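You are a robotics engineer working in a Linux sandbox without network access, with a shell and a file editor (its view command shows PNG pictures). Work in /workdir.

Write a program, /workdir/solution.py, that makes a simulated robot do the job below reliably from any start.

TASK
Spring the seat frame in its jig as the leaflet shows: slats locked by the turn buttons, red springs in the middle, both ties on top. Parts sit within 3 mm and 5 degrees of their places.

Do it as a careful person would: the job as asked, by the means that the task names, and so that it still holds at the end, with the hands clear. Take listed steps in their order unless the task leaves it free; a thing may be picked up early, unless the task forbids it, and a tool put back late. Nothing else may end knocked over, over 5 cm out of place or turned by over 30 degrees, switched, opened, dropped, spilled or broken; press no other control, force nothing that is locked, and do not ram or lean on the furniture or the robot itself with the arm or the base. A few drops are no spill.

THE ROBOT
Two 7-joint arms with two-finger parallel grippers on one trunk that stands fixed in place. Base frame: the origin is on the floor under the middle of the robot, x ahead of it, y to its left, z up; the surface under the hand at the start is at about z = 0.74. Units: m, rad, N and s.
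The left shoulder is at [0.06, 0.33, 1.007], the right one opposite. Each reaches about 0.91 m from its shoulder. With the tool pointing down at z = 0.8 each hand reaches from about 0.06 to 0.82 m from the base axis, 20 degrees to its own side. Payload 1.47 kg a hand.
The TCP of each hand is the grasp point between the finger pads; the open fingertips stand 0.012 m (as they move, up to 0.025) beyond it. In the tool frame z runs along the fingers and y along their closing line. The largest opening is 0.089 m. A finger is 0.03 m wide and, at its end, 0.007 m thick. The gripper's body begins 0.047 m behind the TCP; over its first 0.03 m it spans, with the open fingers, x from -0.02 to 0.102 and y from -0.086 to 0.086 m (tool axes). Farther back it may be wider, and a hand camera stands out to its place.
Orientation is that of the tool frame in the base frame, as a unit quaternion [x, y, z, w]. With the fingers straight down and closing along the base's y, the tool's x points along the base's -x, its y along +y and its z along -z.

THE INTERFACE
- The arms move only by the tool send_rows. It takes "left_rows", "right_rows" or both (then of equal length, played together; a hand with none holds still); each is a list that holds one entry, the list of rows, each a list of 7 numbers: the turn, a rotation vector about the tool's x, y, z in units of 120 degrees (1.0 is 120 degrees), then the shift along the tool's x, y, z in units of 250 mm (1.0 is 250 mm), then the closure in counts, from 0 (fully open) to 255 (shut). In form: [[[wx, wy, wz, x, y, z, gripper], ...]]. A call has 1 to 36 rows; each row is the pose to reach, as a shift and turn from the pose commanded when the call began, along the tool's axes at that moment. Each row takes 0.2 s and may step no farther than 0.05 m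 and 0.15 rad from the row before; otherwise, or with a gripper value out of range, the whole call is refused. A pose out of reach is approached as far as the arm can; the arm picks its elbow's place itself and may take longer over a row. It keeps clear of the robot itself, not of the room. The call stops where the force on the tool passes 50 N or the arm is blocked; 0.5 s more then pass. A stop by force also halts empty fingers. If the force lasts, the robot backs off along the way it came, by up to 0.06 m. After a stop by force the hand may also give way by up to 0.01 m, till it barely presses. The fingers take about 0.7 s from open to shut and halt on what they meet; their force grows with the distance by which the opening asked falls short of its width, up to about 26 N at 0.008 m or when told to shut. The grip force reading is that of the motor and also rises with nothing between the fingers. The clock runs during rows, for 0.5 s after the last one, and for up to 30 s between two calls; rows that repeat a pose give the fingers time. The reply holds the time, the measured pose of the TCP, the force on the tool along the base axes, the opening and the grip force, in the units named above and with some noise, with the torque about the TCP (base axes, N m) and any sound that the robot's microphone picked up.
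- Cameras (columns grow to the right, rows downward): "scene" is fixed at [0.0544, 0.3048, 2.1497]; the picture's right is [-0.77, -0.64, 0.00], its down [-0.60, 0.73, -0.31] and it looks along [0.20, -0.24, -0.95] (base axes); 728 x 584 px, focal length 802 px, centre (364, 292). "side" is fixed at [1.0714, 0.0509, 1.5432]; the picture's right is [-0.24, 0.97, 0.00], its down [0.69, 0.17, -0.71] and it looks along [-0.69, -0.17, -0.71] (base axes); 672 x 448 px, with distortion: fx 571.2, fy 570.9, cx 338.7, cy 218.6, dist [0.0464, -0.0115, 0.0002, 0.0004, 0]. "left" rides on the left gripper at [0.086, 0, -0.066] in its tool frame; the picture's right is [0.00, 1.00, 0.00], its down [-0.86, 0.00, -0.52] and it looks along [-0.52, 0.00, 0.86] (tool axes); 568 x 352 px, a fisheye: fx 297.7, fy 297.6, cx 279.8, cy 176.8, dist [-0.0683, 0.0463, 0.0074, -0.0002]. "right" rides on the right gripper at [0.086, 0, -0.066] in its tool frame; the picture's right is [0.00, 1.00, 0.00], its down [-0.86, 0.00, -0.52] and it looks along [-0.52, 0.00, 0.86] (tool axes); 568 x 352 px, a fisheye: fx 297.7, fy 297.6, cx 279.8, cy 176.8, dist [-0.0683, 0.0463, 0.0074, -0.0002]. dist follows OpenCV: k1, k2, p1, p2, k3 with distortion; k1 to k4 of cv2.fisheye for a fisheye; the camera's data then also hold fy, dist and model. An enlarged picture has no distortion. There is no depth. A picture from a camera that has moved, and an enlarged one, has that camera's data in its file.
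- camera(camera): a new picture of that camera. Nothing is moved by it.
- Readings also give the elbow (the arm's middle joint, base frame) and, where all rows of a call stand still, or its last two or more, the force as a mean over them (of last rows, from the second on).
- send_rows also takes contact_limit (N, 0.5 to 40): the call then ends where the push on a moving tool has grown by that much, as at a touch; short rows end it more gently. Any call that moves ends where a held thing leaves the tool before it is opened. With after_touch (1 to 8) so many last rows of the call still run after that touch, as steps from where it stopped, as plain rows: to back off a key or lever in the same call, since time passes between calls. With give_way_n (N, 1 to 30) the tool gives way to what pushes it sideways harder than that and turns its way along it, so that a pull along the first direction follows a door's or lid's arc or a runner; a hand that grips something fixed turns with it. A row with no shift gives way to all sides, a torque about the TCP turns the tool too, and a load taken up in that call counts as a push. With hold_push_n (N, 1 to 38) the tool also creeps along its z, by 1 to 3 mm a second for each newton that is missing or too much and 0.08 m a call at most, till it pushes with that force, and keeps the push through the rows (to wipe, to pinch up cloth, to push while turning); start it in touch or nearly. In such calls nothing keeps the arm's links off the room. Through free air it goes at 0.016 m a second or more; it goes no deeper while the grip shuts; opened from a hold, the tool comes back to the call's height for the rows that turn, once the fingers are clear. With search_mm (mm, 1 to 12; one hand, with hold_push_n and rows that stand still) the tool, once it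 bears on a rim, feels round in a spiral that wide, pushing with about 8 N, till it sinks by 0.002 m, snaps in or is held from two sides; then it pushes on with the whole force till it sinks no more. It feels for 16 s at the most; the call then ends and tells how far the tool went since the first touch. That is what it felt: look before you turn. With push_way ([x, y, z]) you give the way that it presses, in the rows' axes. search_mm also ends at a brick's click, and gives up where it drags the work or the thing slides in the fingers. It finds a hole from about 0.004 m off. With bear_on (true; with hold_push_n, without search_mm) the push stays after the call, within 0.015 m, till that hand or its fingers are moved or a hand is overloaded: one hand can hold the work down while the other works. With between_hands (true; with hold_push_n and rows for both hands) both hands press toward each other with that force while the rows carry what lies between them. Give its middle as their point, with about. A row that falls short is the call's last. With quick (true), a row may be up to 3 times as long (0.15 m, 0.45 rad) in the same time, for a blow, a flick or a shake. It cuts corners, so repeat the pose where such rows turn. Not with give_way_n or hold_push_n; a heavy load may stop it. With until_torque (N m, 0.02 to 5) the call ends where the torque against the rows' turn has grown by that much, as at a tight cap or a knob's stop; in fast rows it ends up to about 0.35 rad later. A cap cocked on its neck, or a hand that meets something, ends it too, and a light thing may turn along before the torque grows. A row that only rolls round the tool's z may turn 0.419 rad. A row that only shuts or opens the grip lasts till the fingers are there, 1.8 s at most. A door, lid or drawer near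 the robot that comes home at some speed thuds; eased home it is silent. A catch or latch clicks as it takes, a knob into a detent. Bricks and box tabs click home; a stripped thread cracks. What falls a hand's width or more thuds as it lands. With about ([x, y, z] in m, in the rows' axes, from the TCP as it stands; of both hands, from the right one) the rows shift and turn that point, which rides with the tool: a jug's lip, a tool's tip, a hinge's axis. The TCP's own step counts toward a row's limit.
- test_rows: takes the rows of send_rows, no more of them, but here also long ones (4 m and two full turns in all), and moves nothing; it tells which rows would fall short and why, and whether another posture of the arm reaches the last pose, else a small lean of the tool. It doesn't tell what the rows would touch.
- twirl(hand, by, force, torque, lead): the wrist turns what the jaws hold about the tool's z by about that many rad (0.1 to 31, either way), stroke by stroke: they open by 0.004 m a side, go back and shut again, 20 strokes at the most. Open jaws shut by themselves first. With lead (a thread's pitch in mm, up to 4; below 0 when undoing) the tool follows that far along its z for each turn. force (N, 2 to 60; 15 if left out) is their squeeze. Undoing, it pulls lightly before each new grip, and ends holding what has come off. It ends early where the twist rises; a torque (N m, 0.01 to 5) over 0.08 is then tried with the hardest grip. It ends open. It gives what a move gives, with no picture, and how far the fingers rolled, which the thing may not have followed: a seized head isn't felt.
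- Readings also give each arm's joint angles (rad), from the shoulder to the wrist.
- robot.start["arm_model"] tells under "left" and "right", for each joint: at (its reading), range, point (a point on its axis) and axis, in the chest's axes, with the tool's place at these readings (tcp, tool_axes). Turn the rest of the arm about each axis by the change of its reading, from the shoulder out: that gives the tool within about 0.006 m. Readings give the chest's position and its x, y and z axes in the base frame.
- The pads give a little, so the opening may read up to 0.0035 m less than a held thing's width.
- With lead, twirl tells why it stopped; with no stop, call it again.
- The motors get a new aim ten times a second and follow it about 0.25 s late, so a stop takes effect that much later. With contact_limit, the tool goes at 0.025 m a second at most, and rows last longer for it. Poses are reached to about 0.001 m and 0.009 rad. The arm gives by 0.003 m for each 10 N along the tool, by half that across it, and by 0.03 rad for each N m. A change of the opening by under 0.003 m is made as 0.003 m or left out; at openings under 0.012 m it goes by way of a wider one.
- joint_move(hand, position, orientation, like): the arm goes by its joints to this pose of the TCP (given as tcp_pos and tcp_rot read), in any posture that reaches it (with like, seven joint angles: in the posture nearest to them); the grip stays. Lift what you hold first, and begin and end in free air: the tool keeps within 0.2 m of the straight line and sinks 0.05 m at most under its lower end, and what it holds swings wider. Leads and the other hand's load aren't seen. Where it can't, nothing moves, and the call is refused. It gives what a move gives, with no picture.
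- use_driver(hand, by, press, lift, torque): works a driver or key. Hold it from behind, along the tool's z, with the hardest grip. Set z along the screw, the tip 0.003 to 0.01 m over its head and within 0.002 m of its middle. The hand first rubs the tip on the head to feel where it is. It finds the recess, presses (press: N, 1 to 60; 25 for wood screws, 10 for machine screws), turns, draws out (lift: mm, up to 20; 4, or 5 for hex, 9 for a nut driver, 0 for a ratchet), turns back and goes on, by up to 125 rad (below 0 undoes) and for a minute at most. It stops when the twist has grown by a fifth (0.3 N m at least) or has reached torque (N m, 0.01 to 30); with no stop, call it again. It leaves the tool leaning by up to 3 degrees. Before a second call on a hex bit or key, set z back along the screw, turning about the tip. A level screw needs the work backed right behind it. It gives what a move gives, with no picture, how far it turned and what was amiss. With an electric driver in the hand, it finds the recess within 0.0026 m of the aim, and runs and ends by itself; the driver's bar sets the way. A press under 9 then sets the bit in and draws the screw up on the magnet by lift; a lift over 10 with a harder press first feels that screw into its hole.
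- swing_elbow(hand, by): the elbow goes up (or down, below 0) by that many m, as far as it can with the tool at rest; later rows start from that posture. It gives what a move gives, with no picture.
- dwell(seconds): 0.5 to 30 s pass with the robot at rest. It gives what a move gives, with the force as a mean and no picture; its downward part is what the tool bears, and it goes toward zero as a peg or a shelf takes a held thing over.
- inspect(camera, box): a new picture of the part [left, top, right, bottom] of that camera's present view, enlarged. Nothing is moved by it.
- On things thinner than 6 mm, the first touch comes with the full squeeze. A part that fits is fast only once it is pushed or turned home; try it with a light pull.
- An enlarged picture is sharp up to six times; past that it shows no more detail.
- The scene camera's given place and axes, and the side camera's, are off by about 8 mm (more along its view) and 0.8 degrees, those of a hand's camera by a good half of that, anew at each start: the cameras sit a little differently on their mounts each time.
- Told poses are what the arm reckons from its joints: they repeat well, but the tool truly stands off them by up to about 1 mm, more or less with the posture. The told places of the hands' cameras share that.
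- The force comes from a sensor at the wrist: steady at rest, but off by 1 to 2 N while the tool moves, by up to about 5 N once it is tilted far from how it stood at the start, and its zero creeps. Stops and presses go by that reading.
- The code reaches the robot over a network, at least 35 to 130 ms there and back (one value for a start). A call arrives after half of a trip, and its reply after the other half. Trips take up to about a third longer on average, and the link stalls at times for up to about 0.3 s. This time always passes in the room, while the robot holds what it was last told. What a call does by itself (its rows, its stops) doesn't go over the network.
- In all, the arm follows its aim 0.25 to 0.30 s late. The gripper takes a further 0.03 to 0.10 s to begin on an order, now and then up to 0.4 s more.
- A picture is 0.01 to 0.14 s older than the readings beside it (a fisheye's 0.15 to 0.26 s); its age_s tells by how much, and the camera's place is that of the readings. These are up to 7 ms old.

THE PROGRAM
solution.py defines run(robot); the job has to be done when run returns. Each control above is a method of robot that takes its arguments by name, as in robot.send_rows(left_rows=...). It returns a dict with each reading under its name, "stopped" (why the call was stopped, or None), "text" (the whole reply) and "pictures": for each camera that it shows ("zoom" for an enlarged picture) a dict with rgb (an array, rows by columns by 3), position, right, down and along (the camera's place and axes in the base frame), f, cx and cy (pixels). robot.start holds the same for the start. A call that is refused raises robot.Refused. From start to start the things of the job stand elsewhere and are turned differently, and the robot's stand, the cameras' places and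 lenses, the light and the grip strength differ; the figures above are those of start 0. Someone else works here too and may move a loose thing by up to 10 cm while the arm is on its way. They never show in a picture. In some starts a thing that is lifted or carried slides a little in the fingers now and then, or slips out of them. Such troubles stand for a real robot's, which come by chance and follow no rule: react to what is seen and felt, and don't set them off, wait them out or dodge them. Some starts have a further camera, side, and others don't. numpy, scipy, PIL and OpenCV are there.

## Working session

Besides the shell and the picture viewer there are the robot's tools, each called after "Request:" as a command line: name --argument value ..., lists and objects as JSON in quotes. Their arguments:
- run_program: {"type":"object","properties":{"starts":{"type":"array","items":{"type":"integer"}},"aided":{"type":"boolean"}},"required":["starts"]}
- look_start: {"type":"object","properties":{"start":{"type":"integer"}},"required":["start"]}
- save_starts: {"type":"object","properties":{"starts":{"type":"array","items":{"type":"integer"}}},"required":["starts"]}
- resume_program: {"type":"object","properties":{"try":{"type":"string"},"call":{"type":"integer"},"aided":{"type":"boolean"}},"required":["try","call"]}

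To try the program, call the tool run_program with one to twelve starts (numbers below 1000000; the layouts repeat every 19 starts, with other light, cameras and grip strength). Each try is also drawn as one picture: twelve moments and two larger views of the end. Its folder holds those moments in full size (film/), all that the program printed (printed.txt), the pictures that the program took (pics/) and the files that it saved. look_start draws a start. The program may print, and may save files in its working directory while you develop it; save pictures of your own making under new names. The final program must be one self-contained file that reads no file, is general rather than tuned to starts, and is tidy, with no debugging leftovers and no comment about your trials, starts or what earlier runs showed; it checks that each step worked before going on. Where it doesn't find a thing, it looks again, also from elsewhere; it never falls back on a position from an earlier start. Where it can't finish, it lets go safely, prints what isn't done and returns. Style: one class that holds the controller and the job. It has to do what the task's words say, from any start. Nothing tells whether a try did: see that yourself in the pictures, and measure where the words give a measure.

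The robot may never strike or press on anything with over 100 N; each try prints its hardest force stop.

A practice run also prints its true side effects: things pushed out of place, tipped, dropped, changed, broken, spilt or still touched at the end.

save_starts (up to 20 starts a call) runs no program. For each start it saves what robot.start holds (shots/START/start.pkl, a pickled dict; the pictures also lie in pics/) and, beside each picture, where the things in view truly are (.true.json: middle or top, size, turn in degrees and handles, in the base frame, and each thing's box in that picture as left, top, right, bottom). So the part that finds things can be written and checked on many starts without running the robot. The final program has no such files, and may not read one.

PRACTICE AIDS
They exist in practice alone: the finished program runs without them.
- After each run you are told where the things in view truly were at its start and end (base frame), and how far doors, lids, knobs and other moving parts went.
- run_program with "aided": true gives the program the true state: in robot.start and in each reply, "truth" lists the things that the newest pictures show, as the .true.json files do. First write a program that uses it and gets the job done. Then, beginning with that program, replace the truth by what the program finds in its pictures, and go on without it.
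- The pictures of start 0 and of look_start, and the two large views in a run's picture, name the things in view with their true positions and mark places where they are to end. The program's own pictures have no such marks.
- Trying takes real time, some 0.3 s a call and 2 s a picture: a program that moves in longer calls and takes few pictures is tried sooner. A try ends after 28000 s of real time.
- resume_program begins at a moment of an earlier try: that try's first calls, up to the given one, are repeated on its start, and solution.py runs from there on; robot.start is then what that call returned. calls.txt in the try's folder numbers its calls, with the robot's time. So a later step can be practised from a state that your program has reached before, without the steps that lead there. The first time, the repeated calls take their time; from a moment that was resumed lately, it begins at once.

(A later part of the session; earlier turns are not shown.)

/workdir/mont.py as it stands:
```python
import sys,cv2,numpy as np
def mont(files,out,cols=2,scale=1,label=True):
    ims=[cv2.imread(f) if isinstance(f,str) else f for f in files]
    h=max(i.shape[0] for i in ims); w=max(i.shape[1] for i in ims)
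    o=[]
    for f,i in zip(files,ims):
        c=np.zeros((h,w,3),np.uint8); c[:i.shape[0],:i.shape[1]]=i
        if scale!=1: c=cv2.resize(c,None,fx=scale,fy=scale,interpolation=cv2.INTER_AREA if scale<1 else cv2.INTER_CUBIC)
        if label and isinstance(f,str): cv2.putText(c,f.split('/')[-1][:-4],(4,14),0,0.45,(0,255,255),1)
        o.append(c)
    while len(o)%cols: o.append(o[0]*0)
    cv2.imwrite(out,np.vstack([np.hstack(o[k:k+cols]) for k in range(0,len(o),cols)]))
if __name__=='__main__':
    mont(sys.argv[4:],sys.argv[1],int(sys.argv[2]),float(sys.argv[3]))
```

```bash
cd /workdir && cat dev/p4_job.py
```

```text
# ---------------------------------------------------------------- the controller and the job

class Setback(Exception):
    """A step went wrong in a way that a fresh look and another attempt may mend."""


class SeatSpringer:
    """Drives the robot through the leaflet's steps. Its poses are in jig axes.

    Each camera has its own idea of where the jig stands, which takes up that camera's or
    that arm's errors. One hand at a time works over the board; the other waits beside it.
    """

    def __init__(self, robot):
        self.robot = robot
        self.reading = robot.start
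        self.jig = dict.fromkeys(("scene", *SIDE), flat(z=TABLE_HEIGHT - TABLE))
        self.mount = {}
        self.closure = dict.fromkeys(SIDE, 0)
        self.parked = set()
        self.frame_found = False
        self.parts = []
        self.rests = []
        self.buttons = [0.0] * len(BUTTONS)
        self.load = None
        self.surveyed_for = None

    # ------------------------------------------------------------ readings and reach

    def tcp(self, hand):
        turn = Rotation.from_quat(self.reading[f"{hand}_tcp_rot"]).as_rotvec()
        return np.linalg.inv(self.jig[hand]) @ pose(self.reading[f"{hand}_tcp_pos"], turn)

    def opening(self, hand):
        return self.reading[f"{hand}_grip_width"]

    def arm(self, hand, tcp):
        """The line from the shoulder to the wrist with the tool at this pose."""
        return carry(tcp, WRIST) - carry(np.linalg.inv(self.jig[hand]), SHOULDER * (1, SIDE[hand], 1))

    def overreach(self, hand, tcp):
        return max(0.0, np.linalg.norm(self.arm(hand, tcp)) - REACH)

    def azimuth(self, hand, tcp):
        x, y, _ = self.arm(hand, tcp)
        return np.arctan2(y, x)

    def wrist_angle(self, hand, tcp):
        """Where the last joint would stand with the tool at this pose."""
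        now = self.tcp(hand)
        change = tool_yaw(tcp) - tool_yaw(now) - self.azimuth(hand, tcp) + self.azimuth(hand, now)
        return wrap(self.reading[f"{hand}_joint angles"][6] + SIDE[hand] * change)

    def swing(self, hand, tcp):
        """The turn about the vertical to this pose, the way round that the wrist allows."""
        joint_turn = self.wrist_angle(hand, tcp) - self.reading[f"{hand}_joint angles"][6]
        return SIDE[hand] * joint_turn + wrap(self.azimuth(hand, tcp) - self.azimuth(hand, self.tcp(hand)))

    def leaned(self, hand, tcp):
        """The pose leaned outward about the fingertips as far as the arm's reach demands."""
        angle, azimuth = min(self.overreach(hand, tcp) / 0.27, 8 * DEG), self.azimuth(hand, tcp)
        tips = pose(carry(tcp, (0, 0, 0.024)))
        return tips @ pose(turn=angle * np.array([np.sin(azimuth), -np.cos(azimuth), 0])) @ np.linalg.inv(tips) @ tcp

    def strain(self, hand, tcp):
        """A cost for poses beyond the arm's reach or near the end of the wrist's range."""
        wrist = abs(self.wrist_angle(hand, tcp))
        return 100 * self.overreach(hand, tcp) + 20 * max(0, wrist - WRIST_RANGE) + max(0, wrist - 140 * DEG) / 4

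    def obstacles(self, margin, without=None):
        clouds = [carry(part.pose, part.kind.body) for part in self.parts if part is not without]
        return height_map(clouds + self.rests, margin)

    def easiest(self, hand, poses, opening, without=None):
        """Of these tool poses the one with the most room for the hand and the least strain."""
        poses, points = np.array(poses), hand_points(opening)
        cost = np.array([self.strain(hand, tcp) + 0.03 * abs(self.swing(hand, tcp)) for tcp in poses])
        for margin, weight in ((2 * MM, 2.0), (6 * MM, 0.5), (12 * MM, 0.2)):
            depth = intrusion(self.obstacles(margin, without), poses, points)
            cost += weight * np.clip(depth / (10 * MM), 0, 2)
        return poses[cost.argmin()]

    # ------------------------------------------------------------ motion

    def follow(self, hand, poses, **limits):
        """Sends the hand through these poses, one a row. Tells whether a limit ended the move."""
        for first in range(0, len(poses), 24):
            batch = poses[first:first + 24]
            steps = [gap(self.tcp(hand), target) for target in batch]
            rows = [[*(step[3:] / (120 * DEG)).tolist(), *(step[:3] / 0.25).tolist(), self.closure[hand]]
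                    for step in steps]
            self.reading = self.robot.send_rows(**{f"{hand}_rows": [rows]}, **limits)
            if self.load and self.load.hand == hand and not self.grips(hand, self.load.part.kind):
                name, self.load = self.load.part.kind.name, None
                raise Setback(f"a {name} slipped out of the fingers")
            if self.reading["stopped"]:
                if limits:
                    return True
                raise Setback(self.reading["stopped"])
            error = gap(self.tcp(hand), batch[-1])
            if np.linalg.norm(error[:3]) > 12 * MM or np.linalg.norm(error[3:]) > 4 * DEG:
                raise Setback(f"the {hand} arm fell short")
        return False

    def move(self, hand, target, step=0.02):
        self.follow(hand, paced([self.tcp(hand), target], step, 0.08))

    def settle(self, hand, target):
        """Moves to the target and takes out what error the arm leaves."""
        for _ in range(4):
            self.move(hand, target, 0.01)
            error = gap(self.tcp(hand), target)
            if np.linalg.norm(error[:2]) + 0.1 * abs(error[5]) < 0.6 * MM:
                break

    def approach(self, hand, target, slow):
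        """Moves straight toward the target, its last stretch slowly. Tells whether it touched."""
        start = self.tcp(hand)
        way = gap(start, target)
        brake = start @ nudge(way * max(0.0, 1 - slow / max(np.linalg.norm(way[:3]), 1e-6)))
        poses = paced([start, brake], 4 * MM, 0.03) + paced([brake, target], 1.5 * MM, 0.03)
        return self.follow(hand, poses, contact_limit=4)

    def set_jaws(self, hand, opening, wait=True):
        self.closure[hand] = int(np.clip(round(255 * (1 - opening / WIDEST)), 0, 255))
        if wait:
            self.reading = self.robot.send_rows(**{f"{hand}_rows": [[[0] * 6 + [self.closure[hand]]]]})

    def grips(self, hand, kind):
        return abs(self.opening(hand) - kind.width) < 4.5 * MM

    def route(self, hand, goal, bow, timing):
        """Poses on an arc to the goal, turning early (timing 1), evenly (0) or late (-1)."""
        start, swing = self.tcp(hand), self.swing(hand, goal)
        way = goal[:3, 3] - start[:3, 3]
        share = np.linspace(0, 1, 41)[:, None]
        turned = np.clip(share * (1 + abs(timing)) + min(timing, 0), 0, 1)
        poses = (nudge(turned * (0, 0, 0, 0, 0, swing)) @ start
                 @ nudge(turned * np.r_[0, 0, 0, gap(start, flat(yaw=-swing) @ goal)[3:]]))
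        poses[:, :3, 3] = start[:3, 3] + share * way + 4 * share * (1 - share) * bow * np.cross(UP, way)
        return poses

    def travel(self, hand, goal):
        """Goes up, clear of all known things to above the goal, and down to it.

        A load is carried no higher than it has to be and over the board, in case it falls.
        """
        start, load = self.tcp(hand), self.load if self.load and self.load.hand == hand else None
        points = hand_points(max(self.opening(hand), WIDEST * (1 - self.closure[hand] / 255)))
        if load:
            points = np.r_[points, carry(load.held, load.part.kind.body[::3])]
        heights = self.obstacles(8 * MM if load else 20 * MM)
        if not load:
            heights = np.maximum(heights, 0.05)
        options = []
        for bow, timing in product((0, 0.12, -0.12, 0.25, -0.25, 0.4, -0.4), (0, 1, -1)) if load else [(0, 0)]:
            poses = self.route(hand, goal, bow, timing)
            need = poses[:, 2, 3] + intrusion(heights, poses, points) + 17 * MM
            need[[0, -1]] = np.maximum(need[[0, -1]], (start[2, 3], goal[2, 3]))
            run = np.r_[0, np.cumsum(np.linalg.norm(np.diff(poses[:, :2, 3], axis=0), axis=1))]
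            slope = 1.0 if load else 0.3
            poses[:, 2, 3] = (need - slope * abs(run[:, None] - run)).max(1)
            exposure = poses[:, 2, 3] - min(start[2, 3], goal[2, 3]) + 2 * off_board(poses[:, :2, 3], 0.03) + 0.05
            reach = max(self.overreach(hand, tcp) for tcp in poses[::4])
            options.append((exposure.mean() * (run[-1] + 0.2) + reach + 0.001 * abs(timing), poses))
        poses = [self.leaned(hand, tcp) for tcp in min(options, key=lambda option: option[0])[1]]
        step, rate = (0.022, 0.09) if load else (0.04, 0.12)
        self.follow(hand, paced([start, poses[0]], 0.6 * step, rate) + paced(poses, step, rate)
                    + paced([poses[-1], self.leaned(hand, goal)], 0.6 * step, rate))

    def park(self, hand):
        """Takes the hand out of the overhead camera's way and gives the arm its usual posture."""
        if hand in self.parked:
            return
        rest = tool(0.2, 0.62 * SIDE[hand], 1.08, np.pi)
        in_jig = np.linalg.inv(self.jig[hand]) @ rest
        if self.frame_found:
            self.travel(hand, in_jig)
        bearing = SIDE[hand] * (self.azimuth(hand, in_jig) + heading(self.jig[hand]))
        self.reading = self.robot.joint_move(
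            hand=hand, position=rest[:3, 3].tolist(),
            orientation=Rotation.from_matrix(rest[:3, :3]).as_quat().tolist(),
            like=[-bearing, -0.5, 0.0, 2.2, 0.0, 1.45, -bearing])
        if self.reading["stopped"]:
            raise Setback(self.reading["stopped"])
        self.parked.add(hand)

    def engage(self, hand):
        """Makes this the working hand, with the other one out of its way."""
        for other in SIDE.keys() - {hand}:
            self.park(other)
        self.parked.discard(hand)

    # ------------------------------------------------------------ looking

    def look(self, hand):
        picture = self.robot.inspect(camera=hand, box=HAND_BOX)["pictures"]["zoom"]
        view = make_view(picture, self.jig[hand], self.mount.get(hand, np.eye(4)))
        hide_hand(view, self.tcp(hand), self.opening(hand), 6 if hand in self.mount else 22)
        return view

    def look_from(self, hand, x, y, z, yaw, pitch):
        """A picture from this pose, or from as near to it as the arm reaches."""
        self.engage(hand)
        goal = tool(x, y, z, yaw, pitch)
        arm = self.arm(hand, goal) * (1, 1, 0)
        goal[:3, 3] -= arm / np.linalg.norm(arm) * 1.1 * self.overreach(hand, goal)
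        self.set_jaws(hand, WIDEST, wait=False)
        self.travel(hand, goal)
        return self.look(hand)

    def overhead(self, centres):
        """Enlarged overhead pictures round these points of the jig."""
        whole = make_view(self.robot.start["pictures"]["scene"], self.jig["scene"])
        size, views = np.array(whole.hidden.shape[::-1]), []
        for centre in centres:
            pixel, depth = project(whole, np.array([*centre, 0.0]))
            half = 0.21 * whole.f / depth * size / size.min()
            if np.all((pixel > -half / 2) & (pixel < size + half / 2)):
                middle = np.clip(pixel, half, size - half)
                box = np.r_[middle - half, middle + half].astype(int).tolist()
                views.append(make_view(self.robot.inspect(camera="scene", box=box)["pictures"]["zoom"],
                                       self.jig["scene"]))
        return views

    def fixture_model(self):
        slats = [y for y, place in zip(SLAT_Y, SLAT.places) if self.filled(SLAT, place)]
        return frame_model(self.buttons, slats)

    def local_frame(self, view):
        """The frame's pose in a hand's picture: what the arm's pose is off by just here."""
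        found = fit([view], self.fixture_model(), np.eye(4), spread((1, 1, 0.6), (0.08, 0.08, 0.25)), 3 * MM)
        return found.pose if found.match > 0.4 and found.seen > 0.1 else np.eye(4)

    def find_frame(self):
        """Finds the seat frame from overhead, else with a hand's camera."""
        for hand in SIDE:
            self.park(hand)
        model = self.fixture_model()
        guesses = scattered(spots((0.25, -0.45), (0.85, 0.45), 0.01), [flat(yaw=a * DEG) for a in range(-90, 90, 4)])
        for camera in ("scene", *SIDE):
            if camera == "scene":
                view = make_view(self.robot.camera(camera=camera)["pictures"][camera], self.jig[camera])
            else:
                view = self.look_from(camera, 0.45, 0.1 * SIDE[camera], 0.3, np.pi, 30 * DEG)
            found = search([view], model, guesses, spread(15, 1), 6 * MM, 3)[0]
            if merit(found) > 0.55:
                break
        else:
            raise Setback("the seat frame is not in sight")
        frame = self.jig[camera] @ found.pose
        self.jig = dict.fromkeys(self.jig, flat(*frame[:2, 3], TABLE_HEIGHT - TABLE, wrap(heading(frame), np.pi)))
        self.frame_found = True
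        self.register_overhead()

    def register_overhead(self):
        guesses = scattered(spots((-0.04, -0.04), (0.04, 0.04), 4 * MM), [flat(yaw=a * DEG) for a in (-1, 0, 1)])
        views, model = self.overhead([(0, 0)]), self.fixture_model()
        found = search(views, model, guesses, spread(15, 0.8), 4 * MM, 3)[0]
        if found.match > 0.55:
            self.jig["scene"] = self.jig["scene"] @ fit(views, model, found.pose, spread(15, 0.8)).pose

    def calibrate(self, hand):
        """Finds the hand camera's true mount and the frame's place from all round the frame."""
        model, sightings, mount, frame = self.fixture_model(), [], np.eye(4), np.eye(4)
        for x, z, yaw, pitch in ((-0.04, 0.115, 180, 30), (0, 0.135, 190, 0), (0, 0.135, 100, 0), (0, 0.135, 15, 0)):
            view = self.look_from(hand, x, 0, z, SIDE[hand] * yaw * DEG, pitch * DEG)
            view.pose = view.told @ mount
            guesses = frame @ shaken(spread((8, 8, 5) if sightings else (18, 18, 6), (0.4, 0.4, 0.8)), 6000)
            found = search([view], model, guesses, spread(8, 1), count=3)[0]
            if merit(found) > 0.6:
                sightings.append((view, fit([view], model, found.pose, spread(8, 1), 2 * MM)))
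                mount, frame = solve_mount(sightings)
        if len(sightings) < 3:
            raise Setback(f"the {hand} camera can't make out the frame")
        self.mount[hand], self.jig[hand] = mount, self.jig[hand] @ frame

    def outlooks(self):
        """Sets of views of the work place: from overhead, then farther afield, then by hand."""
        yield self.overhead([(-0.03, y) for y in (-0.39, -0.13, 0.13, 0.39)])
        yield self.overhead([(-0.03, -0.7), (-0.03, 0.7), (0.28, -0.4), (0.28, 0.4)])
        for hand, y in product(SIDE, (0.42, 0.22, 0.02)):
            yield [self.look_from(hand, -0.1, y * SIDE[hand], 0.22, np.pi, 30 * DEG)]

    def survey(self, wanted):
        """Brings the list of parts up to date; looks on from elsewhere while wanted ones are missing."""
        for hand in SIDE:
< truncated lines 289-312 >
...* MM):
                self.parts = [other for other in self.parts if other is not part]
        if not any(is_seated(part) for part in self.parts if part.kind.round):
            for index in range(len(BUTTONS)):
                angle = button_angle(views, index)
                if angle is not None and abs(angle - self.buttons[index]) > 6 * DEG:
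                    self.buttons[index] = angle

    def locate(self, view, part, guesses, sigma):
        found = search([view], part.kind.model, guesses, sigma, count=4)[0]
        if merit(found) < FAIR_MATCH:
            self.parts = [other for other in self.parts if other is not part]
            raise Setback(f"a {part.kind.name} is not where it was expected")
        return upright(part.kind, fit([view], part.kind.model, found.pose, sigma, 2 * MM).pose)

    # ------------------------------------------------------------ the state of the job

    def missing(self, kind):
        return len(kind.places) - sum(part.kind is kind for part in self.parts)

    def filled(self, kind, place):
        return any(part.kind is kind and sits_at(part, place) for part in self.parts)

    def empty_places(self, kind):
        return [place for place in kind.places if not self.filled(kind, place)]

    def open_buttons(self):
        return [index for index, angle in enumerate(self.buttons) if angle < 86.5 * DEG]

    def covered(self, part):
        """Whether a seated part is held down by what came after it."""
        if part.kind is SLAT:
            return is_seated(part) and not self.open_buttons()
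        return part.kind.round and is_seated(part) and any(
            self.filled(TIE, place) and abs(place[0, 3] - part.pose[0, 3]) < 0.01 for place in TIE.places)

    def undone(self):
        """The leaflet's steps that are not done yet, in order, each with what it lacks."""
        steps = [(kind.name, len(self.empty_places(kind))) for kind in KINDS]
        steps.insert(1, ("turn button", len(self.open_buttons())))
        return [(name, count) for name, count in steps if count]

    # ------------------------------------------------------------ handling parts

    def grasp_offset(self, kind):
        """The tool's pose in a part's axes when it holds the part."""
        return tool(0, 0, kind.grip_top - kind.bite + tip_length(kind.width), 0)

    def tool_poses(self, kind, matrix, offset):
        """The tool poses that go with a part's pose, one for each turn that its symmetry allows."""
        return [matrix @ flat(yaw=a * DEG) @ offset for a in range(0, 360, 10 if kind.round else 180)]

    def reaches(self, hand, kind, matrix):
        hover = raised(flat(*matrix[:3, 3]) @ self.grasp_offset(kind), 0.02)
        return self.overreach(hand, hover) == 0

    def pick(self, hand, part):
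        """Measures the part from just above it and grips it."""
        kind, opening = part.kind, part.kind.width + 2 * part.kind.gap
        self.engage(hand)
        self.set_jaws(hand, opening, wait=False)
        grasp = self.easiest(hand, self.tool_poses(kind, part.pose, self.grasp_offset(kind)), opening, part)
        self.travel(hand, backed(grasp, kind.bite + 0.04))
        guesses = part.pose @ shaken(spread((4, 4, 7), (6, 4, 15 if kind.round else 2)), 6000)
        part.pose = self.locate(self.look(hand), part, guesses, kind.sigma)
        grasps = self.tool_poses(kind, part.pose, self.grasp_offset(kind))
        grasp = min(grasps, key=lambda tcp: np.linalg.norm(gap(grasp, tcp)[3:]))
        above = backed(grasp, kind.bite + 0.025)
        self.move(hand, self.leaned(hand, above))
        if self.approach(hand, grasp, kind.bite + 3 * MM):
            self.move(hand, backed(self.tcp(hand), tip_length(kind.width) - tip_length(opening) + 0.5 * MM))
        if gap(self.tcp(hand), grasp)[2] < kind.bite - 1.2 * MM:
            self.set_jaws(hand, 0)
            if self.grips(hand, kind):
                self.parts = [other for other in self.parts if other is not part]
                self.load = Record(hand=hand, part=part, held=np.linalg.inv(self.tcp(hand)) @ part.pose)
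                return
        self.set_jaws(hand, opening)
        self.move(hand, self.leaned(hand, above))
        raise Setback(f"the fingers did not get hold of a {kind.name}")

    def measure_load(self, view):
        """Finds how the load lies in the fingers now, which it may have slid or swung in."""
        load, tcp = self.load, self.tcp(self.load.hand)
        pinch = pose((0, 0, 0.012))
        slides = pinch @ shaken(spread((4, 1, 6), (2, 9, 1)), 6000) @ np.linalg.inv(pinch)
        sigma = spread(3, (4, 4, 20) if load.part.kind.round else (2, 4, 1.5))
        load.held = np.linalg.inv(tcp) @ self.locate(view, load.part, tcp @ slides @ load.held, sigma)

    def lower_into(self, place):
        """Lowers the load into a place under a force limit. Tells whether it went all the way."""
        load = self.load
        hand, kind = load.hand, load.part.kind
        for attempt in range(5):
            view = self.look(hand)
            self.measure_load(view)
            frame = self.local_frame(view)
            load.part.pose = np.linalg.inv(frame) @ self.tcp(hand) @ load.held
            if attempt:
                if sits_at(load.part, place):
                    return True
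                self.move(hand, raised(self.tcp(hand), kind.entry + 4 * MM - (load.part.pose - place)[2, 3]))
            feel = flat(yaw=2.1 * attempt) @ flat(0.9 * MM * (attempt > 1)) @ flat(yaw=-2.1 * attempt)
            target = frame @ aligned(kind, place, load.part.pose) @ feel @ np.linalg.inv(load.held)
            self.settle(hand, raised(target, kind.entry + 2.5 * MM))
            self.approach(hand, raised(target, -2 * MM), 0.02)
            load.part.pose = np.linalg.inv(frame) @ self.tcp(hand) @ load.held
            if sits_at(load.part, place):
                return True
        return False

    def release(self):
        """Opens the fingers, draws them clear and measures where the part has come to rest."""
        hand, part = self.load.hand, self.load.part
        part.pose = upright(part.kind, self.tcp(hand) @ self.load.held)
        self.load = None
        self.parts.append(part)
        self.set_jaws(hand, part.kind.width + 2 * part.kind.gap)
        self.move(hand, self.leaned(hand, backed(self.tcp(hand), part.kind.bite + 0.03)), 0.012)
        view = self.look(hand)
        guesses = part.pose @ shaken(spread(3, (3, 3, 10 if part.kind.round else 1)), 2000)
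        part.pose = np.linalg.inv(self.local_frame(view)) @ self.locate(view, part, guesses, part.kind.sigma)

    def carry_to(self, matrix, height):
        """Carries the load to this height above a pose."""
        hand, kind = self.load.hand, self.load.part.kind
        targets = self.tool_poses(kind, matrix, np.linalg.inv(self.load.held))
        self.travel(hand, raised(self.easiest(hand, targets, kind.width + 2 * kind.gap), height))

    def install(self, place):
        kind = self.load.part.kind
        self.carry_to(place, kind.entry + 0.015)
        if not self.lower_into(place):
            raise Setback(f"a {kind.name} won't go into its place")
        self.release()
        if not self.filled(kind, place):
            raise Setback(f"a {kind.name} did not stay in its place")

    def free_spot(self, kind, hands, near):
        """A clear place on the board, close to a pose, that all these hands reach."""
        turns = [flat(z=BOARD - kind.base, yaw=a) for a in ((0,) if kind.round else (0, np.pi / 2))]
        poses = scattered(spots(*BOARD_CORNERS, 0.01), turns).astype(float)
        cost = np.linalg.norm(poses[:, :2, 3] - near[:2, 3], axis=1) + 10 * off_board(poses[:, :2, 3], 0.045)
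        for margin, weight in ((6 * MM, 5.0), (14 * MM, 0.3), (24 * MM, 0.1)):
            cost += weight * (intrusion(self.obstacles(margin), poses, kind.body[::7]) > 2 * MM)
        cost += 5 * np.all(abs(poses[:, :2, 3]) < FRAME_HALF, axis=1)
        for index in cost.argsort()[:np.sum(cost < 5)]:
            if all(self.reaches(hand, kind, raised(poses[index], 0.04)) for hand in hands):
                return poses[index]
        raise Setback(f"there is no room to put a {kind.name} down")

    def set_aside(self, spot):
        """Stands the load on a clear spot of the board."""
        hand, kind = self.load.hand, self.load.part.kind
        self.carry_to(spot, 0.025)
        self.measure_load(self.look(hand))
        target = aligned(kind, spot, self.tcp(hand) @ self.load.held) @ np.linalg.inv(self.load.held)
        self.move(hand, raised(target, 0.018))
        self.approach(hand, raised(target, -3 * MM), 0.014)
        self.release()

    def choose(self, kind):
        """The part to handle next and its place: short ways, and one hand for each if that can be."""
        loose = [part for part in self.parts if part.kind is kind and not is_seated(part)]
        if not loose:
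            raise Setback(f"a {kind.name} can't be found")

        def cost(part, place):
            direct = any(self.reaches(hand, kind, part.pose) and self.reaches(hand, kind, place) for hand in SIDE)
            return apart(part.pose, place) ** 2 + (0 if direct else 1)

        places = self.empty_places(kind)
        table = np.array([[cost(part, place) for place in places] for part in loose])
        pairs = [(loose[row], places[column]) for row, column in zip(*linear_sum_assignment(table))]
        return min(pairs, key=lambda pair: np.linalg.norm(pair[0].pose[:2, 3]))

    def fit_part(self, kind):
        """Brings one part of a kind to its place, or to where the other hand can take it over."""
        part, place = self.choose(kind)

        def distance(hand, *poses):
            return max(np.linalg.norm(self.arm(hand, tool(*matrix[:3, 3], 0))) for matrix in poses)

        able = [hand for hand in SIDE if self.reaches(hand, kind, part.pose) and self.reaches(hand, kind, place)]
        if able:
            self.pick(min(able, key=lambda hand: distance(hand, part.pose, place)), part)
            self.install(place)
        else:
            self.pick(min(SIDE, key=lambda hand: distance(hand, part.pose)), part)
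            self.set_aside(self.free_spot(kind, SIDE, part.pose))

    def turn_button(self, index):
        """Takes a button by its sides and turns it clockwise till it lies across the slats."""
        x, y = BUTTONS[index]
        height, opening = BUTTON_TOP - 7 * MM + tip_length(10 * MM), 24 * MM

        def holding(flip, angle, frame=np.eye(4)):
            return frame @ tool(x, y, height, flip - angle)

        def cost(choice):
            hand, flip = choice
            ends = [holding(flip, angle) for angle in (self.buttons[index], np.pi / 2)]
            wraps = abs(self.wrist_angle(hand, ends[0]) - self.wrist_angle(hand, ends[1])) > np.pi
            facing_leaflet = x > 0 and flip > 0
            return sum(self.strain(hand, tcp) for tcp in ends) + 100 * wraps + 0.5 * facing_leaflet + 0.2 * (
                hand in self.parked)

        hand, flip = min(product(SIDE, (0, np.pi)), key=cost)
        self.engage(hand)
        self.set_jaws(hand, opening, wait=False)
        self.travel(hand, raised(holding(flip, self.buttons[index]), 0.04))
        frame = self.read_button(hand, index)
        start = holding(flip, self.buttons[index], frame)
        self.settle(hand, self.leaned(hand, raised(start, 0.012)))
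        try:
            if self.approach(hand, self.leaned(hand, start), 0.012):
                raise Setback("the fingers met something beside a button")
            self.set_jaws(hand, 0)
            if abs(self.opening(hand) - 10 * MM) > 3 * MM:
                raise Setback("the fingers did not get hold of a button")
            angles = np.linspace(self.buttons[index], np.pi / 2, 24)[1:]
            self.follow(hand, [self.leaned(hand, holding(flip, angle, frame)) for angle in angles], until_torque=0.8)
        finally:
            self.set_jaws(hand, opening)
            self.move(hand, self.leaned(hand, raised(self.tcp(hand), 0.035)), 0.012)
        self.read_button(hand, index)
        if index in self.open_buttons():
            raise Setback("a button did not turn all the way")

    def read_button(self, hand, index):
        """Measures a button's angle with the hand's camera, and gives the frame's pose in it."""
        view = self.look(hand)
        angle = button_angle([view], index)
        if angle is None:
            raise Setback("a button can't be made out")
        self.buttons[index] = angle
        return self.local_frame(view)

    # ------------------------------------------------------------ the job

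    def advance(self):
        """Does the next thing that is due. Tells whether the job is done and seen to be done."""
        if self.load:
            hand = self.load.hand
            self.set_aside(self.free_spot(self.load.part.kind, [hand], self.tcp(hand)))
        elif not self.frame_found:
            self.find_frame()
        elif len(self.mount) < len(SIDE):
            self.calibrate(next(hand for hand in SIDE if hand not in self.mount))
        else:
            step = self.undone()[0][0] if self.undone() else "finished"
            kind = next((kind for kind in KINDS if kind.name == step), None)
            if self.surveyed_for != step:
                self.survey(kind or (TIE if step == "finished" else SLAT))
                self.surveyed_for = step
            elif kind:
                self.fit_part(kind)
            elif step == "finished":
                return True
            else:
                self.turn_button(self.open_buttons()[0])
        return False

    def withdraw(self):
        """Sets down whatever is still held and takes both hands clear."""
        if self.load:
            hand, self.load = self.load.hand, None
            self.approach(hand, raised(self.tcp(hand), -0.15), 0.0)
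            self.set_jaws(hand, self.opening(hand) + 0.014)
            self.move(hand, raised(self.tcp(hand), 0.04))
        for hand in SIDE:
            self.park(hand)

    def run(self):
        setbacks, least_left = 0, np.inf
        for _ in range(150):
            try:
                if self.advance():
                    break
            except (Setback, self.robot.Refused) as trouble:
                print(f"Setback: {trouble}")
                setbacks, self.surveyed_for = setbacks + 1, None
            left = sum(count for _, count in self.undone())
            if left < least_left:
                setbacks, least_left = 0, left
            if setbacks > 9:
                break
        try:
            self.withdraw()
        except (Setback, self.robot.Refused) as trouble:
            print(f"The hands could not be taken clear: {trouble}")
        if self.undone():
            print("Not done: " + ", ".join(f"{count} x {name}" for name, count in self.undone()))
        else:
            print("The seat frame is sprung.")


def run(robot):
    SeatSpringer(robot).run()
```

```bash
cd /workdir && sed -n 283,320p dev/p4_job.py; cat dev/debug.py; cat dev/tools.py; ls runs; nproc
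```

```text
        for hand, y in product(SIDE, (0.42, 0.22, 0.02)):
            yield [self.look_from(hand, -0.1, y * SIDE[hand], 0.22, np.pi, 30 * DEG)]

    def survey(self, wanted):
        """Brings the list of parts up to date; looks on from elsewhere while wanted ones are missing."""
        for hand in SIDE:
            self.park(hand)
        for count, views in enumerate(self.outlooks()):
            if count == 0:
                self.recheck(views)
            for part in self.parts:
                claim(views, part.kind.model, part.pose)
            for kind in KINDS if count == 0 else [wanted]:
                if views and self.missing(kind):
                    self.parts += [Record(kind=kind, pose=matrix, tries=0)
                                   for matrix in find_parts(views, kind, self.missing(kind))]
            if not self.missing(wanted):
                break
        if not self.rests:
            self.rests = [carry(flat(*part.pose[:2, 3], BOARD + 8 * MM, heading(part.pose)), RESTS)
                          for part in self.parts if part.kind is SLAT]

    def recheck(self, views):
        """Forgets the parts that are no longer where they were, and reads the buttons."""
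        for part in sorted(self.parts, key=lambda part: part.kind is not TIE):
            if self.covered(part):
                continue
            found = fit(views, part.kind.model, part.pose, spread((3, 3, 0.5), (1, 1, 5)), 3 * MM)
            shift = np.linalg.norm(gap(part.pose, found.pose)[:3])
            if found.seen > 0.5 and (found.match < FAIR_MATCH or shift > 2.5 * MM):
                self.parts = [other for other in self.parts if other is not part]
        if not any(is_seated(part) for part in self.parts if part.kind.round):
            for index in range(len(BUTTONS)):
                angle = button_angle(views, index)
                if angle is not None and abs(angle - self.buttons[index]) > 6 * DEG:
                    self.buttons[index] = angle

    def locate(self, view, part, guesses, sigma):


# ================= development harness =================
import pickle, time, traceback
class Spy:
    def __init__(s, robot):
        s._r=robot; s.start=robot.start; s.Refused=robot.Refused; s.pics=[]; s.job=None; s.n=0; s.truth=None; s.maxf=0
    def __getattr__(s, name):
        f=getattr(s._r,name)
        def g(**kw):
            r=f(**kw); s.n+=1
            if name in('inspect','camera'):
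                p=dict(list(r['pictures'].values())[0]); c=kw['camera']; j=s.job
                s.truth=r.get('truth')
                p.update(cam=c,n=s.n,truth=s.truth,jig=j.jig[c].copy(),mount=j.mount.get(c),reading={k:v for k,v in j.reading.items() if k not in('pictures','arm_model','truth')},
                    parts=[(q.kind.name,q.pose.copy()) for q in j.parts],buttons=list(j.buttons),load=j.load and (j.load.part.kind.name,j.load.held.copy()))
                p['rgb']=cv2.imencode('.jpg',np.ascontiguousarray(p['rgb']),[cv2.IMWRITE_JPEG_QUALITY,96])[1]
                s.pics.append(p)
            elif r.get('stopped') and 'as much as was asked' not in r['stopped']: LOG('STOP',r['stopped'][:150])
            return r
        return g
LINES=[]
def LOG(*a): LINES.append('[%d %ds] '%(SPY.n,SPY.job.reading['t'])+' '.join(str(x) for x in a))
def P(m): return '(%.1f %.1f %.1f y%.1f t%.1f)'%(*(m[:3,3]*1e3),heading(m)/DEG,lean(m)/DEG)
def V(x): return '['+' '.join('%.1f'%(v*1e3) for v in x)+']'
def after(name,fn,owner=SeatSpringer):
    f=getattr(owner,name)
    def g(s,*a,**k):
        r=f(s,*a,**k); fn(s,r,*a,**k); return r
    setattr(owner,name,g)
def before(name,fn):
    f=getattr(SeatSpringer,name)
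    def g(s,*a,**k):
        fn(s,*a,**k); return f(s,*a,**k)
    setattr(SeatSpringer,name,g)
_search=search; LAST=[None]
def search(*a,**k):
    r=_search(*a,**k); LAST[0]=r; return r
def M(): return ' '.join('%.2f'%merit(f) for f in LAST[0][:2])+' seen %.2f'%LAST[0][0].seen
after('find_frame',lambda s,r:LOG('frame',P(s.jig['scene']),M()))
after('calibrate',lambda s,r,h:LOG('cal',h,V(gap(np.eye(4),s.mount[h])),P(s.jig[h]),M()))
after('survey',lambda s,r,k:LOG('survey',k.name,'missing',[s.missing(k) for k in KINDS],'buttons',[round(b/DEG) for b in s.buttons],'; '.join(p.kind.name[:3]+P(p.pose) for p in s.parts if not is_seated(p))))
before('pick',lambda s,h,p:LOG('PICK',h,p.kind.name,P(p.pose)))
after('pick',lambda s,r,h,p:LOG('  gripped w',s.opening(h),'held',V(s.load.held[:3,3])))
after('locate',lambda s,r,v,p,g,sg:LOG('  locate',P(r),'moved',V(gap(g[0],r)),M()))
after('local_frame',lambda s,r,v:LOG('  frame',V(gap(np.eye(4),r))))
after('settle',lambda s,r,h,t:LOG('  settle',V(gap(s.tcp(h),t))))
after('approach',lambda s,r,h,t,sl:LOG('  approach',r,V(gap(s.tcp(h),t)),'F',s.reading[h+'_contact_force'],'j7',s.reading[h+'_joint angles'][6],'str %.3f'%np.linalg.norm(s.arm(h,s.tcp(h)))))
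before('install',lambda s,p:LOG(' install',P(p)))
before('set_aside',lambda s,p:LOG(' aside',P(p)))
after('release',lambda s,r:LOG('  released',P(s.parts[-1].pose)))
before('turn_button',lambda s,i:LOG('BUTTON',i))
after('read_button',lambda s,r,h,i:LOG('  button',h,'%.1f'%(s.buttons[i]/DEG),M()))
_print=print
def print(*a): LOG('##',*a,'|',M() if LAST[0] else ''); _print('[%d]'%SPY.n,*[str(x)[:110] for x in a])
_recheck=SeatSpringer.recheck
def recheck(s,views):
    o=[]
    for p in s.parts:
        if not s.covered(p):
            f=fit(views,p.kind.model,p.pose,spread((3,3,0.5),(1,1,5)),3*MM); o.append('%s%.2f/%.1f'%(p.kind.name[0],f.match,np.linalg.norm(gap(p.pose,f.pose)[:3])*1e3))
    LOG('recheck',*o); _recheck(s,views)
SeatSpringer.recheck=recheck
def run(robot):
    global SPY
    SPY=Spy(robot); SPY.job=job=SeatSpringer(SPY); t0=time.process_time()
    try: job.run()
    except Exception: LINES.append(traceback.format_exc()); _print(traceback.format_exc()[-600:])
    finally:
        LOG('cpu',round(time.process_time()-t0))
        open('log.txt','w').write('\n'.join(LINES)+'\n'); pickle.dump(SPY.pics,open('shots.pkl','wb'))
import pickle,numpy as np,cv2,sys,glob,importlib,time
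sys.path.insert(0,'/workdir')
from mont import mont
np.set_printoptions(suppress=True,linewidth=200,precision=2)
def load(parts=('p0_head','p1_shapes','p2_fit','p3_hand')):
    g={}
    exec(''.join(open(f'/workdir/dev/{p}.py').read() for p in parts),g)
    return g
def tcp_of(g,p):
    r=p['reading']; h=p['cam']; m=g['pose'](r[h+'_tcp_pos']); m[:3,:3]=g['Rotation'].from_quat(r[h+'_tcp_rot']).as_matrix(); return m
def hview(g,p,jig,fix=np.eye(4),margin=6):
    v=g['make_view'](p,jig,fix)
    if p['cam'] in('left','right'): g['hide_hand'](v,np.linalg.inv(jig)@tcp_of(g,p),p['reading'][p['cam']+'_grip_width'],margin)
    return v
def draw(g,view,items,scale=1.3,gain=1.2):
    im=cv2.resize(np.clip(view.rgb[:,:,::-1]*gain,0,255).astype(np.uint8),None,fx=scale,fy=scale,interpolation=cv2.INTER_CUBIC)
    m=cv2.resize(view.hidden,None,fx=scale,fy=scale)>0
    im[m]=np.clip(im[m].astype(int)+[40,0,40],0,255)
    for model,T in items:
        p=g['probe'](view,model,T,0.0012)
        if p is None: continue
        ok=(abs(p.miss)<np.maximum(0.0006,p.pixel))&(p.strength>7)
        for q,o in zip(p.pixels,ok):
            cv2.circle(im,tuple(int(round(x)) for x in ((q+.5)*scale-.5)*16),18,(0,255,0) if o else (255,0,255),-1,cv2.LINE_AA,4)
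    return im
STARTS=(0,1,3,5,7,8,9,10,14,17); BADLEFT=(3,8,10,17)
002_start1
003_start1
004_start7
005_start1
006_start1
007_start1
008_start0
008_start1
008_start10
008_start14
008_start17
008_start3
008_start5
008_start7
008_start8
008_start9
009_start0
010_start2
2
```

View /workdir/start0/pics/000_side.png

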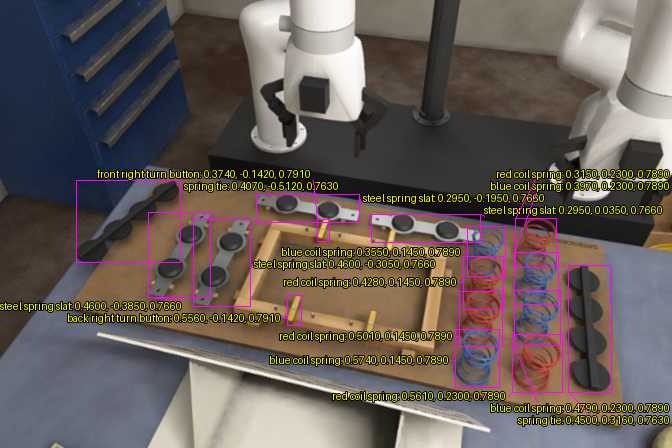

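Request:
run_program --starts '[0,3,7,16]'

```text
start 0: the program ran to its end; ended at 951 s after 548 calls; force stops 0; side effects: none; picture: runs/011_start0/film.png
truly, at the start (base frame, m): steel spring slat middle [0.295, 0.035, 0.766], turned 0.0 degrees; steel spring slat middle [0.295, -0.195, 0.766], turned 0.0 degrees; steel spring slat middle [0.46, -0.305, 0.766], turned -90.0 degrees; steel spring slat middle [0.46, -0.385, 0.766], turned -90.0 degrees; blue coil spring middle [0.355, 0.145, 0.789], turned -90.0 degrees; blue coil spring middle [0.397, 0.23, 0.789], turned -50.0 degrees; red coil spring middle [0.315, 0.23, 0.789], turned -10.0 degrees; red coil spring middle [0.428, 0.145, 0.789], turned 30.0 degrees; red coil spring middle [0.501, 0.145, 0.789], turned 70.0 degrees; red coil spring middle [0.561, 0.23, 0.789], turned 110.0 degrees; blue coil spring middle [0.479, 0.23, 0.789], turned 150.0 degrees; blue coil spring middle [0.574, 0.145, 0.789], turned -170.0 degrees; spring tie middle [0.45, 0.316, 0.763], turned 0.0 degrees; spring tie middle [0.407, -0.512, 0.763], turned 161.0 degrees; front right turn button middle [0.374, -0.142, 0.791], turned to 0.0 degrees (shut 0.0, open 90.0); back right turn button middle [0.556, -0.142, 0.791], turned to 0.0 degrees (shut 0.0, open 90.0)
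truly, at the end (base frame, m): steel spring slat middle [0.465, 0.011, 0.788], turned 90.0 degrees; steel spring slat middle [0.465, -0.05, 0.788], turned 90.0 degrees; steel spring slat middle [0.464, -0.112, 0.788], turned -90.0 degrees; steel spring slat middle [0.464, -0.175, 0.788], turned -90.0 degrees; blue coil spring middle [0.422, -0.174, 0.823], turned -148.0 degrees; blue coil spring middle [0.423, 0.011, 0.823], turned -45.0 degrees; red coil spring middle [0.423, -0.049, 0.823], turned -11.0 degrees; red coil spring middle [0.423, -0.113, 0.823], turned 28.0 degrees; red coil spring middle [0.507, -0.113, 0.823], turned 72.0 degrees; red coil spring middle [0.507, -0.052, 0.823], turned 168.0 degrees; blue coil spring middle [0.507, 0.01, 0.823], turned 150.0 degrees; blue coil spring middle [0.505, -0.176, 0.823], turned 139.0 degrees; spring tie middle [0.506, -0.083, 0.862], turned -90.0 degrees; spring tie middle [0.423, -0.081, 0.862], turned 90.0 degrees; yellow air stapler magazine slide middle [0.314, 0.818, 0.762], slid to 0.0 (shut 0.0, open 0.11); yellow air stapler trigger middle [0.364, 0.864, 0.762], turned to -0.0 degrees (shut 0.0, open 14.0)
truly, parts that move: front right turn button turns from 0 (shut) to 90 (open) degrees: 0 at the start, 0 to 90 on the way, 90 at the end; back right turn button turns from 0 (shut) to 90 (open) degrees: 0 at the start, 0 to 89.7 on the way, 89.7 at the end; yellow air stapler magazine slide slides from 0 (shut) to 110 (open) mm: 0 at the start, 0 to 0 on the way, 0 at the end; yellow air stapler trigger turns from 0 (shut) to 14 (open) degrees: -0 at the start, -0 to -0 on the way, -0 at the end; front left turn button turns from 0 (shut) to 90 (open) degrees: 0 at the start, 0 to 89.7 on the way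, 89.7 at the end; back left turn button turns from 0 (shut) to 90 (open) degrees: 0 at the start, 0 to 89.5 on the way, 89.5 at the end
[266] Setback: a tie slipped out of the fingers
[330] Setback: a red spring can't be found
[354] Setback: a red spring can't be found
[378] Setback: a red spring can't be found
[402] Setback: a red spring can't be found
[426] Setback: a red spring can't be found
[450] Setback: a red spring can't be found
[474] Setback: a red spring can't be found
[498] Setback: a red spring can't be found
[522] Setback: a red spring can't be found
[546] Setback: a red spring can't be found
[548] Not done: 2 x red spring, 2 x blue spring, 1 x tie

start 3: the program ran to its end; ended at 821 s after 467 calls; force stops 0; side effects: none; picture: runs/011_start3/film.png
truly, at the start (base frame, m): steel spring slat middle [0.445, 0.035, 0.766], turned 0.0 degrees; steel spring slat middle [0.445, -0.195, 0.766], turned 0.0 degrees; steel spring slat middle [0.61, -0.305, 0.766], turned -90.0 degrees; steel spring slat middle [0.61, -0.385, 0.766], turned -90.0 degrees; blue coil spring middle [0.505, 0.145, 0.789], turned -90.0 degrees; blue coil spring middle [0.547, 0.23, 0.789], turned -50.0 degrees; red coil spring middle [0.465, 0.23, 0.789], turned -10.0 degrees; red coil spring middle [0.578, 0.145, 0.789], turned 30.0 degrees; red coil spring middle [0.651, 0.145, 0.789], turned 70.0 degrees; red coil spring middle [0.711, 0.23, 0.789], turned 110.0 degrees; blue coil spring middle [0.629, 0.23, 0.789], turned 150.0 degrees; blue coil spring middle [0.724, 0.145, 0.789], turned -170.0 degrees; spring tie middle [0.6, 0.316, 0.763], turned 0.0 degrees; spring tie middle [0.6, -0.47, 0.763], turned 0.0 degrees; front right turn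 button middle [0.524, -0.142, 0.791], turned to -0.0 degrees (shut 0.0, open 90.0); front left turn button middle [0.524, -0.018, 0.791], turned to -0.0 degrees (shut 0.0, open 90.0)
truly, at the end (base frame, m): steel spring slat middle [0.615, 0.013, 0.788], turned 90.0 degrees; steel spring slat middle [0.615, -0.048, 0.788], turned -90.0 degrees; steel spring slat middle [0.615, -0.11, 0.788], turned -90.0 degrees; steel spring slat middle [0.616, -0.172, 0.788], turned -90.0 degrees; blue coil spring middle [0.505, 0.145, 0.789], turned -90.0 degrees; blue coil spring middle [0.547, 0.23, 0.789], turned -50.0 degrees; red coil spring middle [0.657, -0.047, 0.823], turned 51.0 degrees; red coil spring middle [0.657, -0.11, 0.823], turned 28.0 degrees; red coil spring middle [0.572, -0.112, 0.823], turned 62.0 degrees; red coil spring middle [0.574, -0.048, 0.823], turned 57.0 degrees; blue coil spring middle [0.629, 0.23, 0.789], turned 150.0 degrees; blue coil spring middle [0.724, 0.145, 0.789], turned -170.0 degrees; spring tie middle [0.6, 0.316, 0.763], turned 0.0 degrees; spring tie middle [0.6, -0.47, 0.763], turned 0.0 degrees; yellow air stapler hose coupler middle [0.356, 0.882, 0.762], turned -82.0 degrees
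truly, parts that move: front right turn button turns from 0 (shut) to 90 (open) degrees: -0 at the start, -0 to 90 on the way, 90 at the end; front left turn button turns from 0 (shut) to 90 (open) degrees: -0 at the start, -0 to 89.4 on the way, 89.4 at the end; back left turn button turns from 0 (shut) to 90 (open) degrees: 0 at the start, 0 to 89.9 on the way, 89.9 at the end; back right turn button turns from 0 (shut) to 90 (open) degrees: 0 at the start, 0 to 89.9 on the way, 89.9 at the end
[139] Setback: a button can't be made out
[249] Setback: a red spring can't be found
[273] Setback: a red spring can't be found
[297] Setback: a red spring can't be found
[321] Setback: a red spring can't be found
[345] Setback: a red spring can't be found
[369] Setback: a red spring can't be found
[393] Setback: a red spring can't be found
[417] Setback: a red spring can't be found
[441] Setback: a red spring can't be found
[465] Setback: a red spring can't be found
[467] Not done: 1 x red spring, 4 x blue spring, 2 x tie

start 7: the program ran to its end; ended at 586 s after 310 calls; force stops 0; side effects: none; picture: runs/011_start7/film.png
truly, at the start (base frame, m): steel spring slat middle [0.395, -0.015, 0.766], turned 0.0 degrees; steel spring slat middle [0.395, -0.245, 0.766], turned 0.0 degrees; steel spring slat middle [0.56, -0.355, 0.766], turned -90.0 degrees; steel spring slat middle [0.56, -0.435, 0.766], turned -90.0 degrees; blue coil spring middle [0.455, 0.095, 0.789], turned -90.0 degrees; blue coil spring middle [0.497, 0.18, 0.789], turned -50.0 degrees; red coil spring middle [0.415, 0.18, 0.789], turned -10.0 degrees; red coil spring middle [0.528, 0.095, 0.789], turned 30.0 degrees; red coil spring middle [0.601, 0.095, 0.789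], turned 70.0 degrees; red coil spring middle [0.661, 0.18, 0.789], turned 110.0 degrees; blue coil spring middle [0.579, 0.18, 0.789], turned 150.0 degrees; blue coil spring middle [0.674, 0.095, 0.789], turned -170.0 degrees; spring tie middle [0.55, 0.266, 0.763], turned 0.0 degrees; spring tie middle [0.505, -0.59, 0.756], turned -179.0 degrees; front right turn button middle [0.474, -0.192, 0.791], turned to 0.0 degrees (shut 0.0, open 90.0); front left turn button middle [0.474, -0.068, 0.791], turned to 0.0 degrees (shut 0.0, open 90.0)
truly, at the end (base frame, m): steel spring slat middle [0.565, -0.039, 0.788], turned -90.0 degrees; steel spring slat middle [0.564, -0.1, 0.788], turned -91.0 degrees; steel spring slat middle [0.564, -0.162, 0.788], turned -90.0 degrees; steel spring slat middle [0.564, -0.224, 0.788], turned -90.0 degrees; blue coil spring middle [0.522, -0.224, 0.823], turned -38.0 degrees; blue coil spring middle [0.606, -0.224, 0.823], turned -109.0 degrees; red coil spring middle [0.522, -0.1, 0.823], turned 49.0 degrees; red coil spring middle [0.523, -0.162, 0.823], turned 27.0 degrees; red coil spring middle [0.607, -0.163, 0.823], turned 66.0 degrees; red coil spring middle [0.607, -0.1, 0.823], turned 54.0 degrees; blue coil spring middle [0.523, -0.039, 0.823], turned 146.0 degrees; blue coil spring middle [0.608, -0.038, 0.823], turned -111.0 degrees; spring tie middle [0.523, -0.131, 0.862], turned -90.0 degrees; spring tie middle [0.607, -0.131, 0.862], turned -91.0 degrees; yellow air stapler hose coupler middle [0.306, 0.832, 0.762], turned -82.0 degrees; yellow air stapler magazine slide middle [0.415, 0.768, 0.762], slid to 0.0 (shut 0.0, open 0.11)
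truly, parts that move: front right turn button turns from 0 (shut) to 90 (open) degrees: 0 at the start, 0 to 89.9 on the way, 89.9 at the end; front left turn button turns from 0 (shut) to 90 (open) degrees: 0 at the start, 0 to 89.8 on the way, 89.8 at the end; yellow air stapler magazine slide slides from 0 (shut) to 110 (open) mm: 0 at the start, 0 to 0 on the way, 0 at the end; back left turn button turns from 0 (shut) to 90 (open) degrees: 0 at the start, 0 to 90 on the way, 90 at the end; back right turn button turns from 0 (shut) to 90 (open) degrees: 0 at the start, 0 to 89.6 on the way, 89.6 at the end
[310] The seat frame is sprung.

start 16: the program ran to its end; ended at 1018 s after 591 calls; force stops 0; side effects: none; picture: runs/011_start16/film.png
truly, at the start (base frame, m): steel spring slat middle [0.445, 0.035, 0.766], turned 0.0 degrees; steel spring slat middle [0.445, -0.195, 0.766], turned 0.0 degrees; steel spring slat middle [0.61, -0.305, 0.766], turned -90.0 degrees; steel spring slat middle [0.61, -0.385, 0.766], turned -90.0 degrees; blue coil spring middle [0.505, 0.145, 0.789], turned -90.0 degrees; blue coil spring middle [0.547, 0.23, 0.789], turned -50.0 degrees; red coil spring middle [0.465, 0.23, 0.789], turned -10.0 degrees; red coil spring middle [0.578, 0.145, 0.789], turned 30.0 degrees; red coil spring middle [0.651, 0.145, 0.789], turned 70.0 degrees; red coil spring middle [0.711, 0.23, 0.789], turned 110.0 degrees; blue coil spring middle [0.629, 0.23, 0.789], turned 150.0 degrees; blue coil spring middle [0.724, 0.145, 0.789], turned -170.0 degrees; spring tie middle [0.6, 0.316, 0.763], turned 0.0 degrees; spring tie middle [0.6, -0.47, 0.763], turned 0.0 degrees; front right turn button middle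 [0.524, -0.142, 0.791], turned to -0.0 degrees (shut 0.0, open 90.0); front left turn button middle [0.524, -0.018, 0.791], turned to -0.0 degrees (shut 0.0, open 90.0)
truly, at the end (base frame, m): steel spring slat middle [0.615, 0.012, 0.788], turned -90.0 degrees; steel spring slat middle [0.614, -0.05, 0.788], turned -90.0 degrees; steel spring slat middle [0.614, -0.112, 0.788], turned -90.0 degrees; steel spring slat middle [0.614, -0.174, 0.788], turned -90.0 degrees; blue coil spring middle [0.571, -0.173, 0.823], turned -39.0 degrees; blue coil spring middle [0.572, 0.012, 0.823], turned -46.0 degrees; red coil spring middle [0.655, -0.051, 0.823], turned -63.0 degrees; red coil spring middle [0.571, -0.112, 0.823], turned 28.0 degrees; red coil spring middle [0.655, -0.113, 0.823], turned 66.0 degrees; red coil spring middle [0.571, -0.051, 0.823], turned 56.0 degrees; blue coil spring middle [0.656, 0.011, 0.823], turned 96.0 degrees; blue coil spring middle [0.655, -0.174, 0.823], turned 128.0 degrees; spring tie middle [0.57, -0.081, 0.862], turned -90.0 degrees; spring tie middle [0.654, -0.081, 0.862], turned 90.0 degrees; yellow air stapler hose coupler middle [0.356, 0.882, 0.762], turned -82.0 degrees
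truly, parts that move: front right turn button turns from 0 (shut) to 90 (open) degrees: -0 at the start, -0 to 89.9 on the way, 89.9 at the end; front left turn button turns from 0 (shut) to 90 (open) degrees: -0 at the start, -0 to 89.7 on the way, 89.7 at the end; back left turn button turns from 0 (shut) to 90 (open) degrees: 0 at the start, 0 to 90 on the way, 90 at the end; back right turn button turns from 0 (shut) to 90 (open) degrees: 0 at the start, 0 to 89.8 on the way, 89.8 at the end
[107] Setback: a button can't be made out
[369] Setback: a tie did not stay in its place
[397] Setback: a red spring can't be found
[421] Setback: a red spring can't be found
[445] Setback: a red spring can't be found
[469] Setback: a red spring can't be found
[493] Setback: a red spring can't be found
[517] Setback: a red spring can't be found
[541] Setback: a red spring can't be found
[565] Setback: a red spring can't be found
[589] Setback: a red spring can't be found
[591] Not done: 2 x red spring, 2 x blue spring, 1 x tie
```

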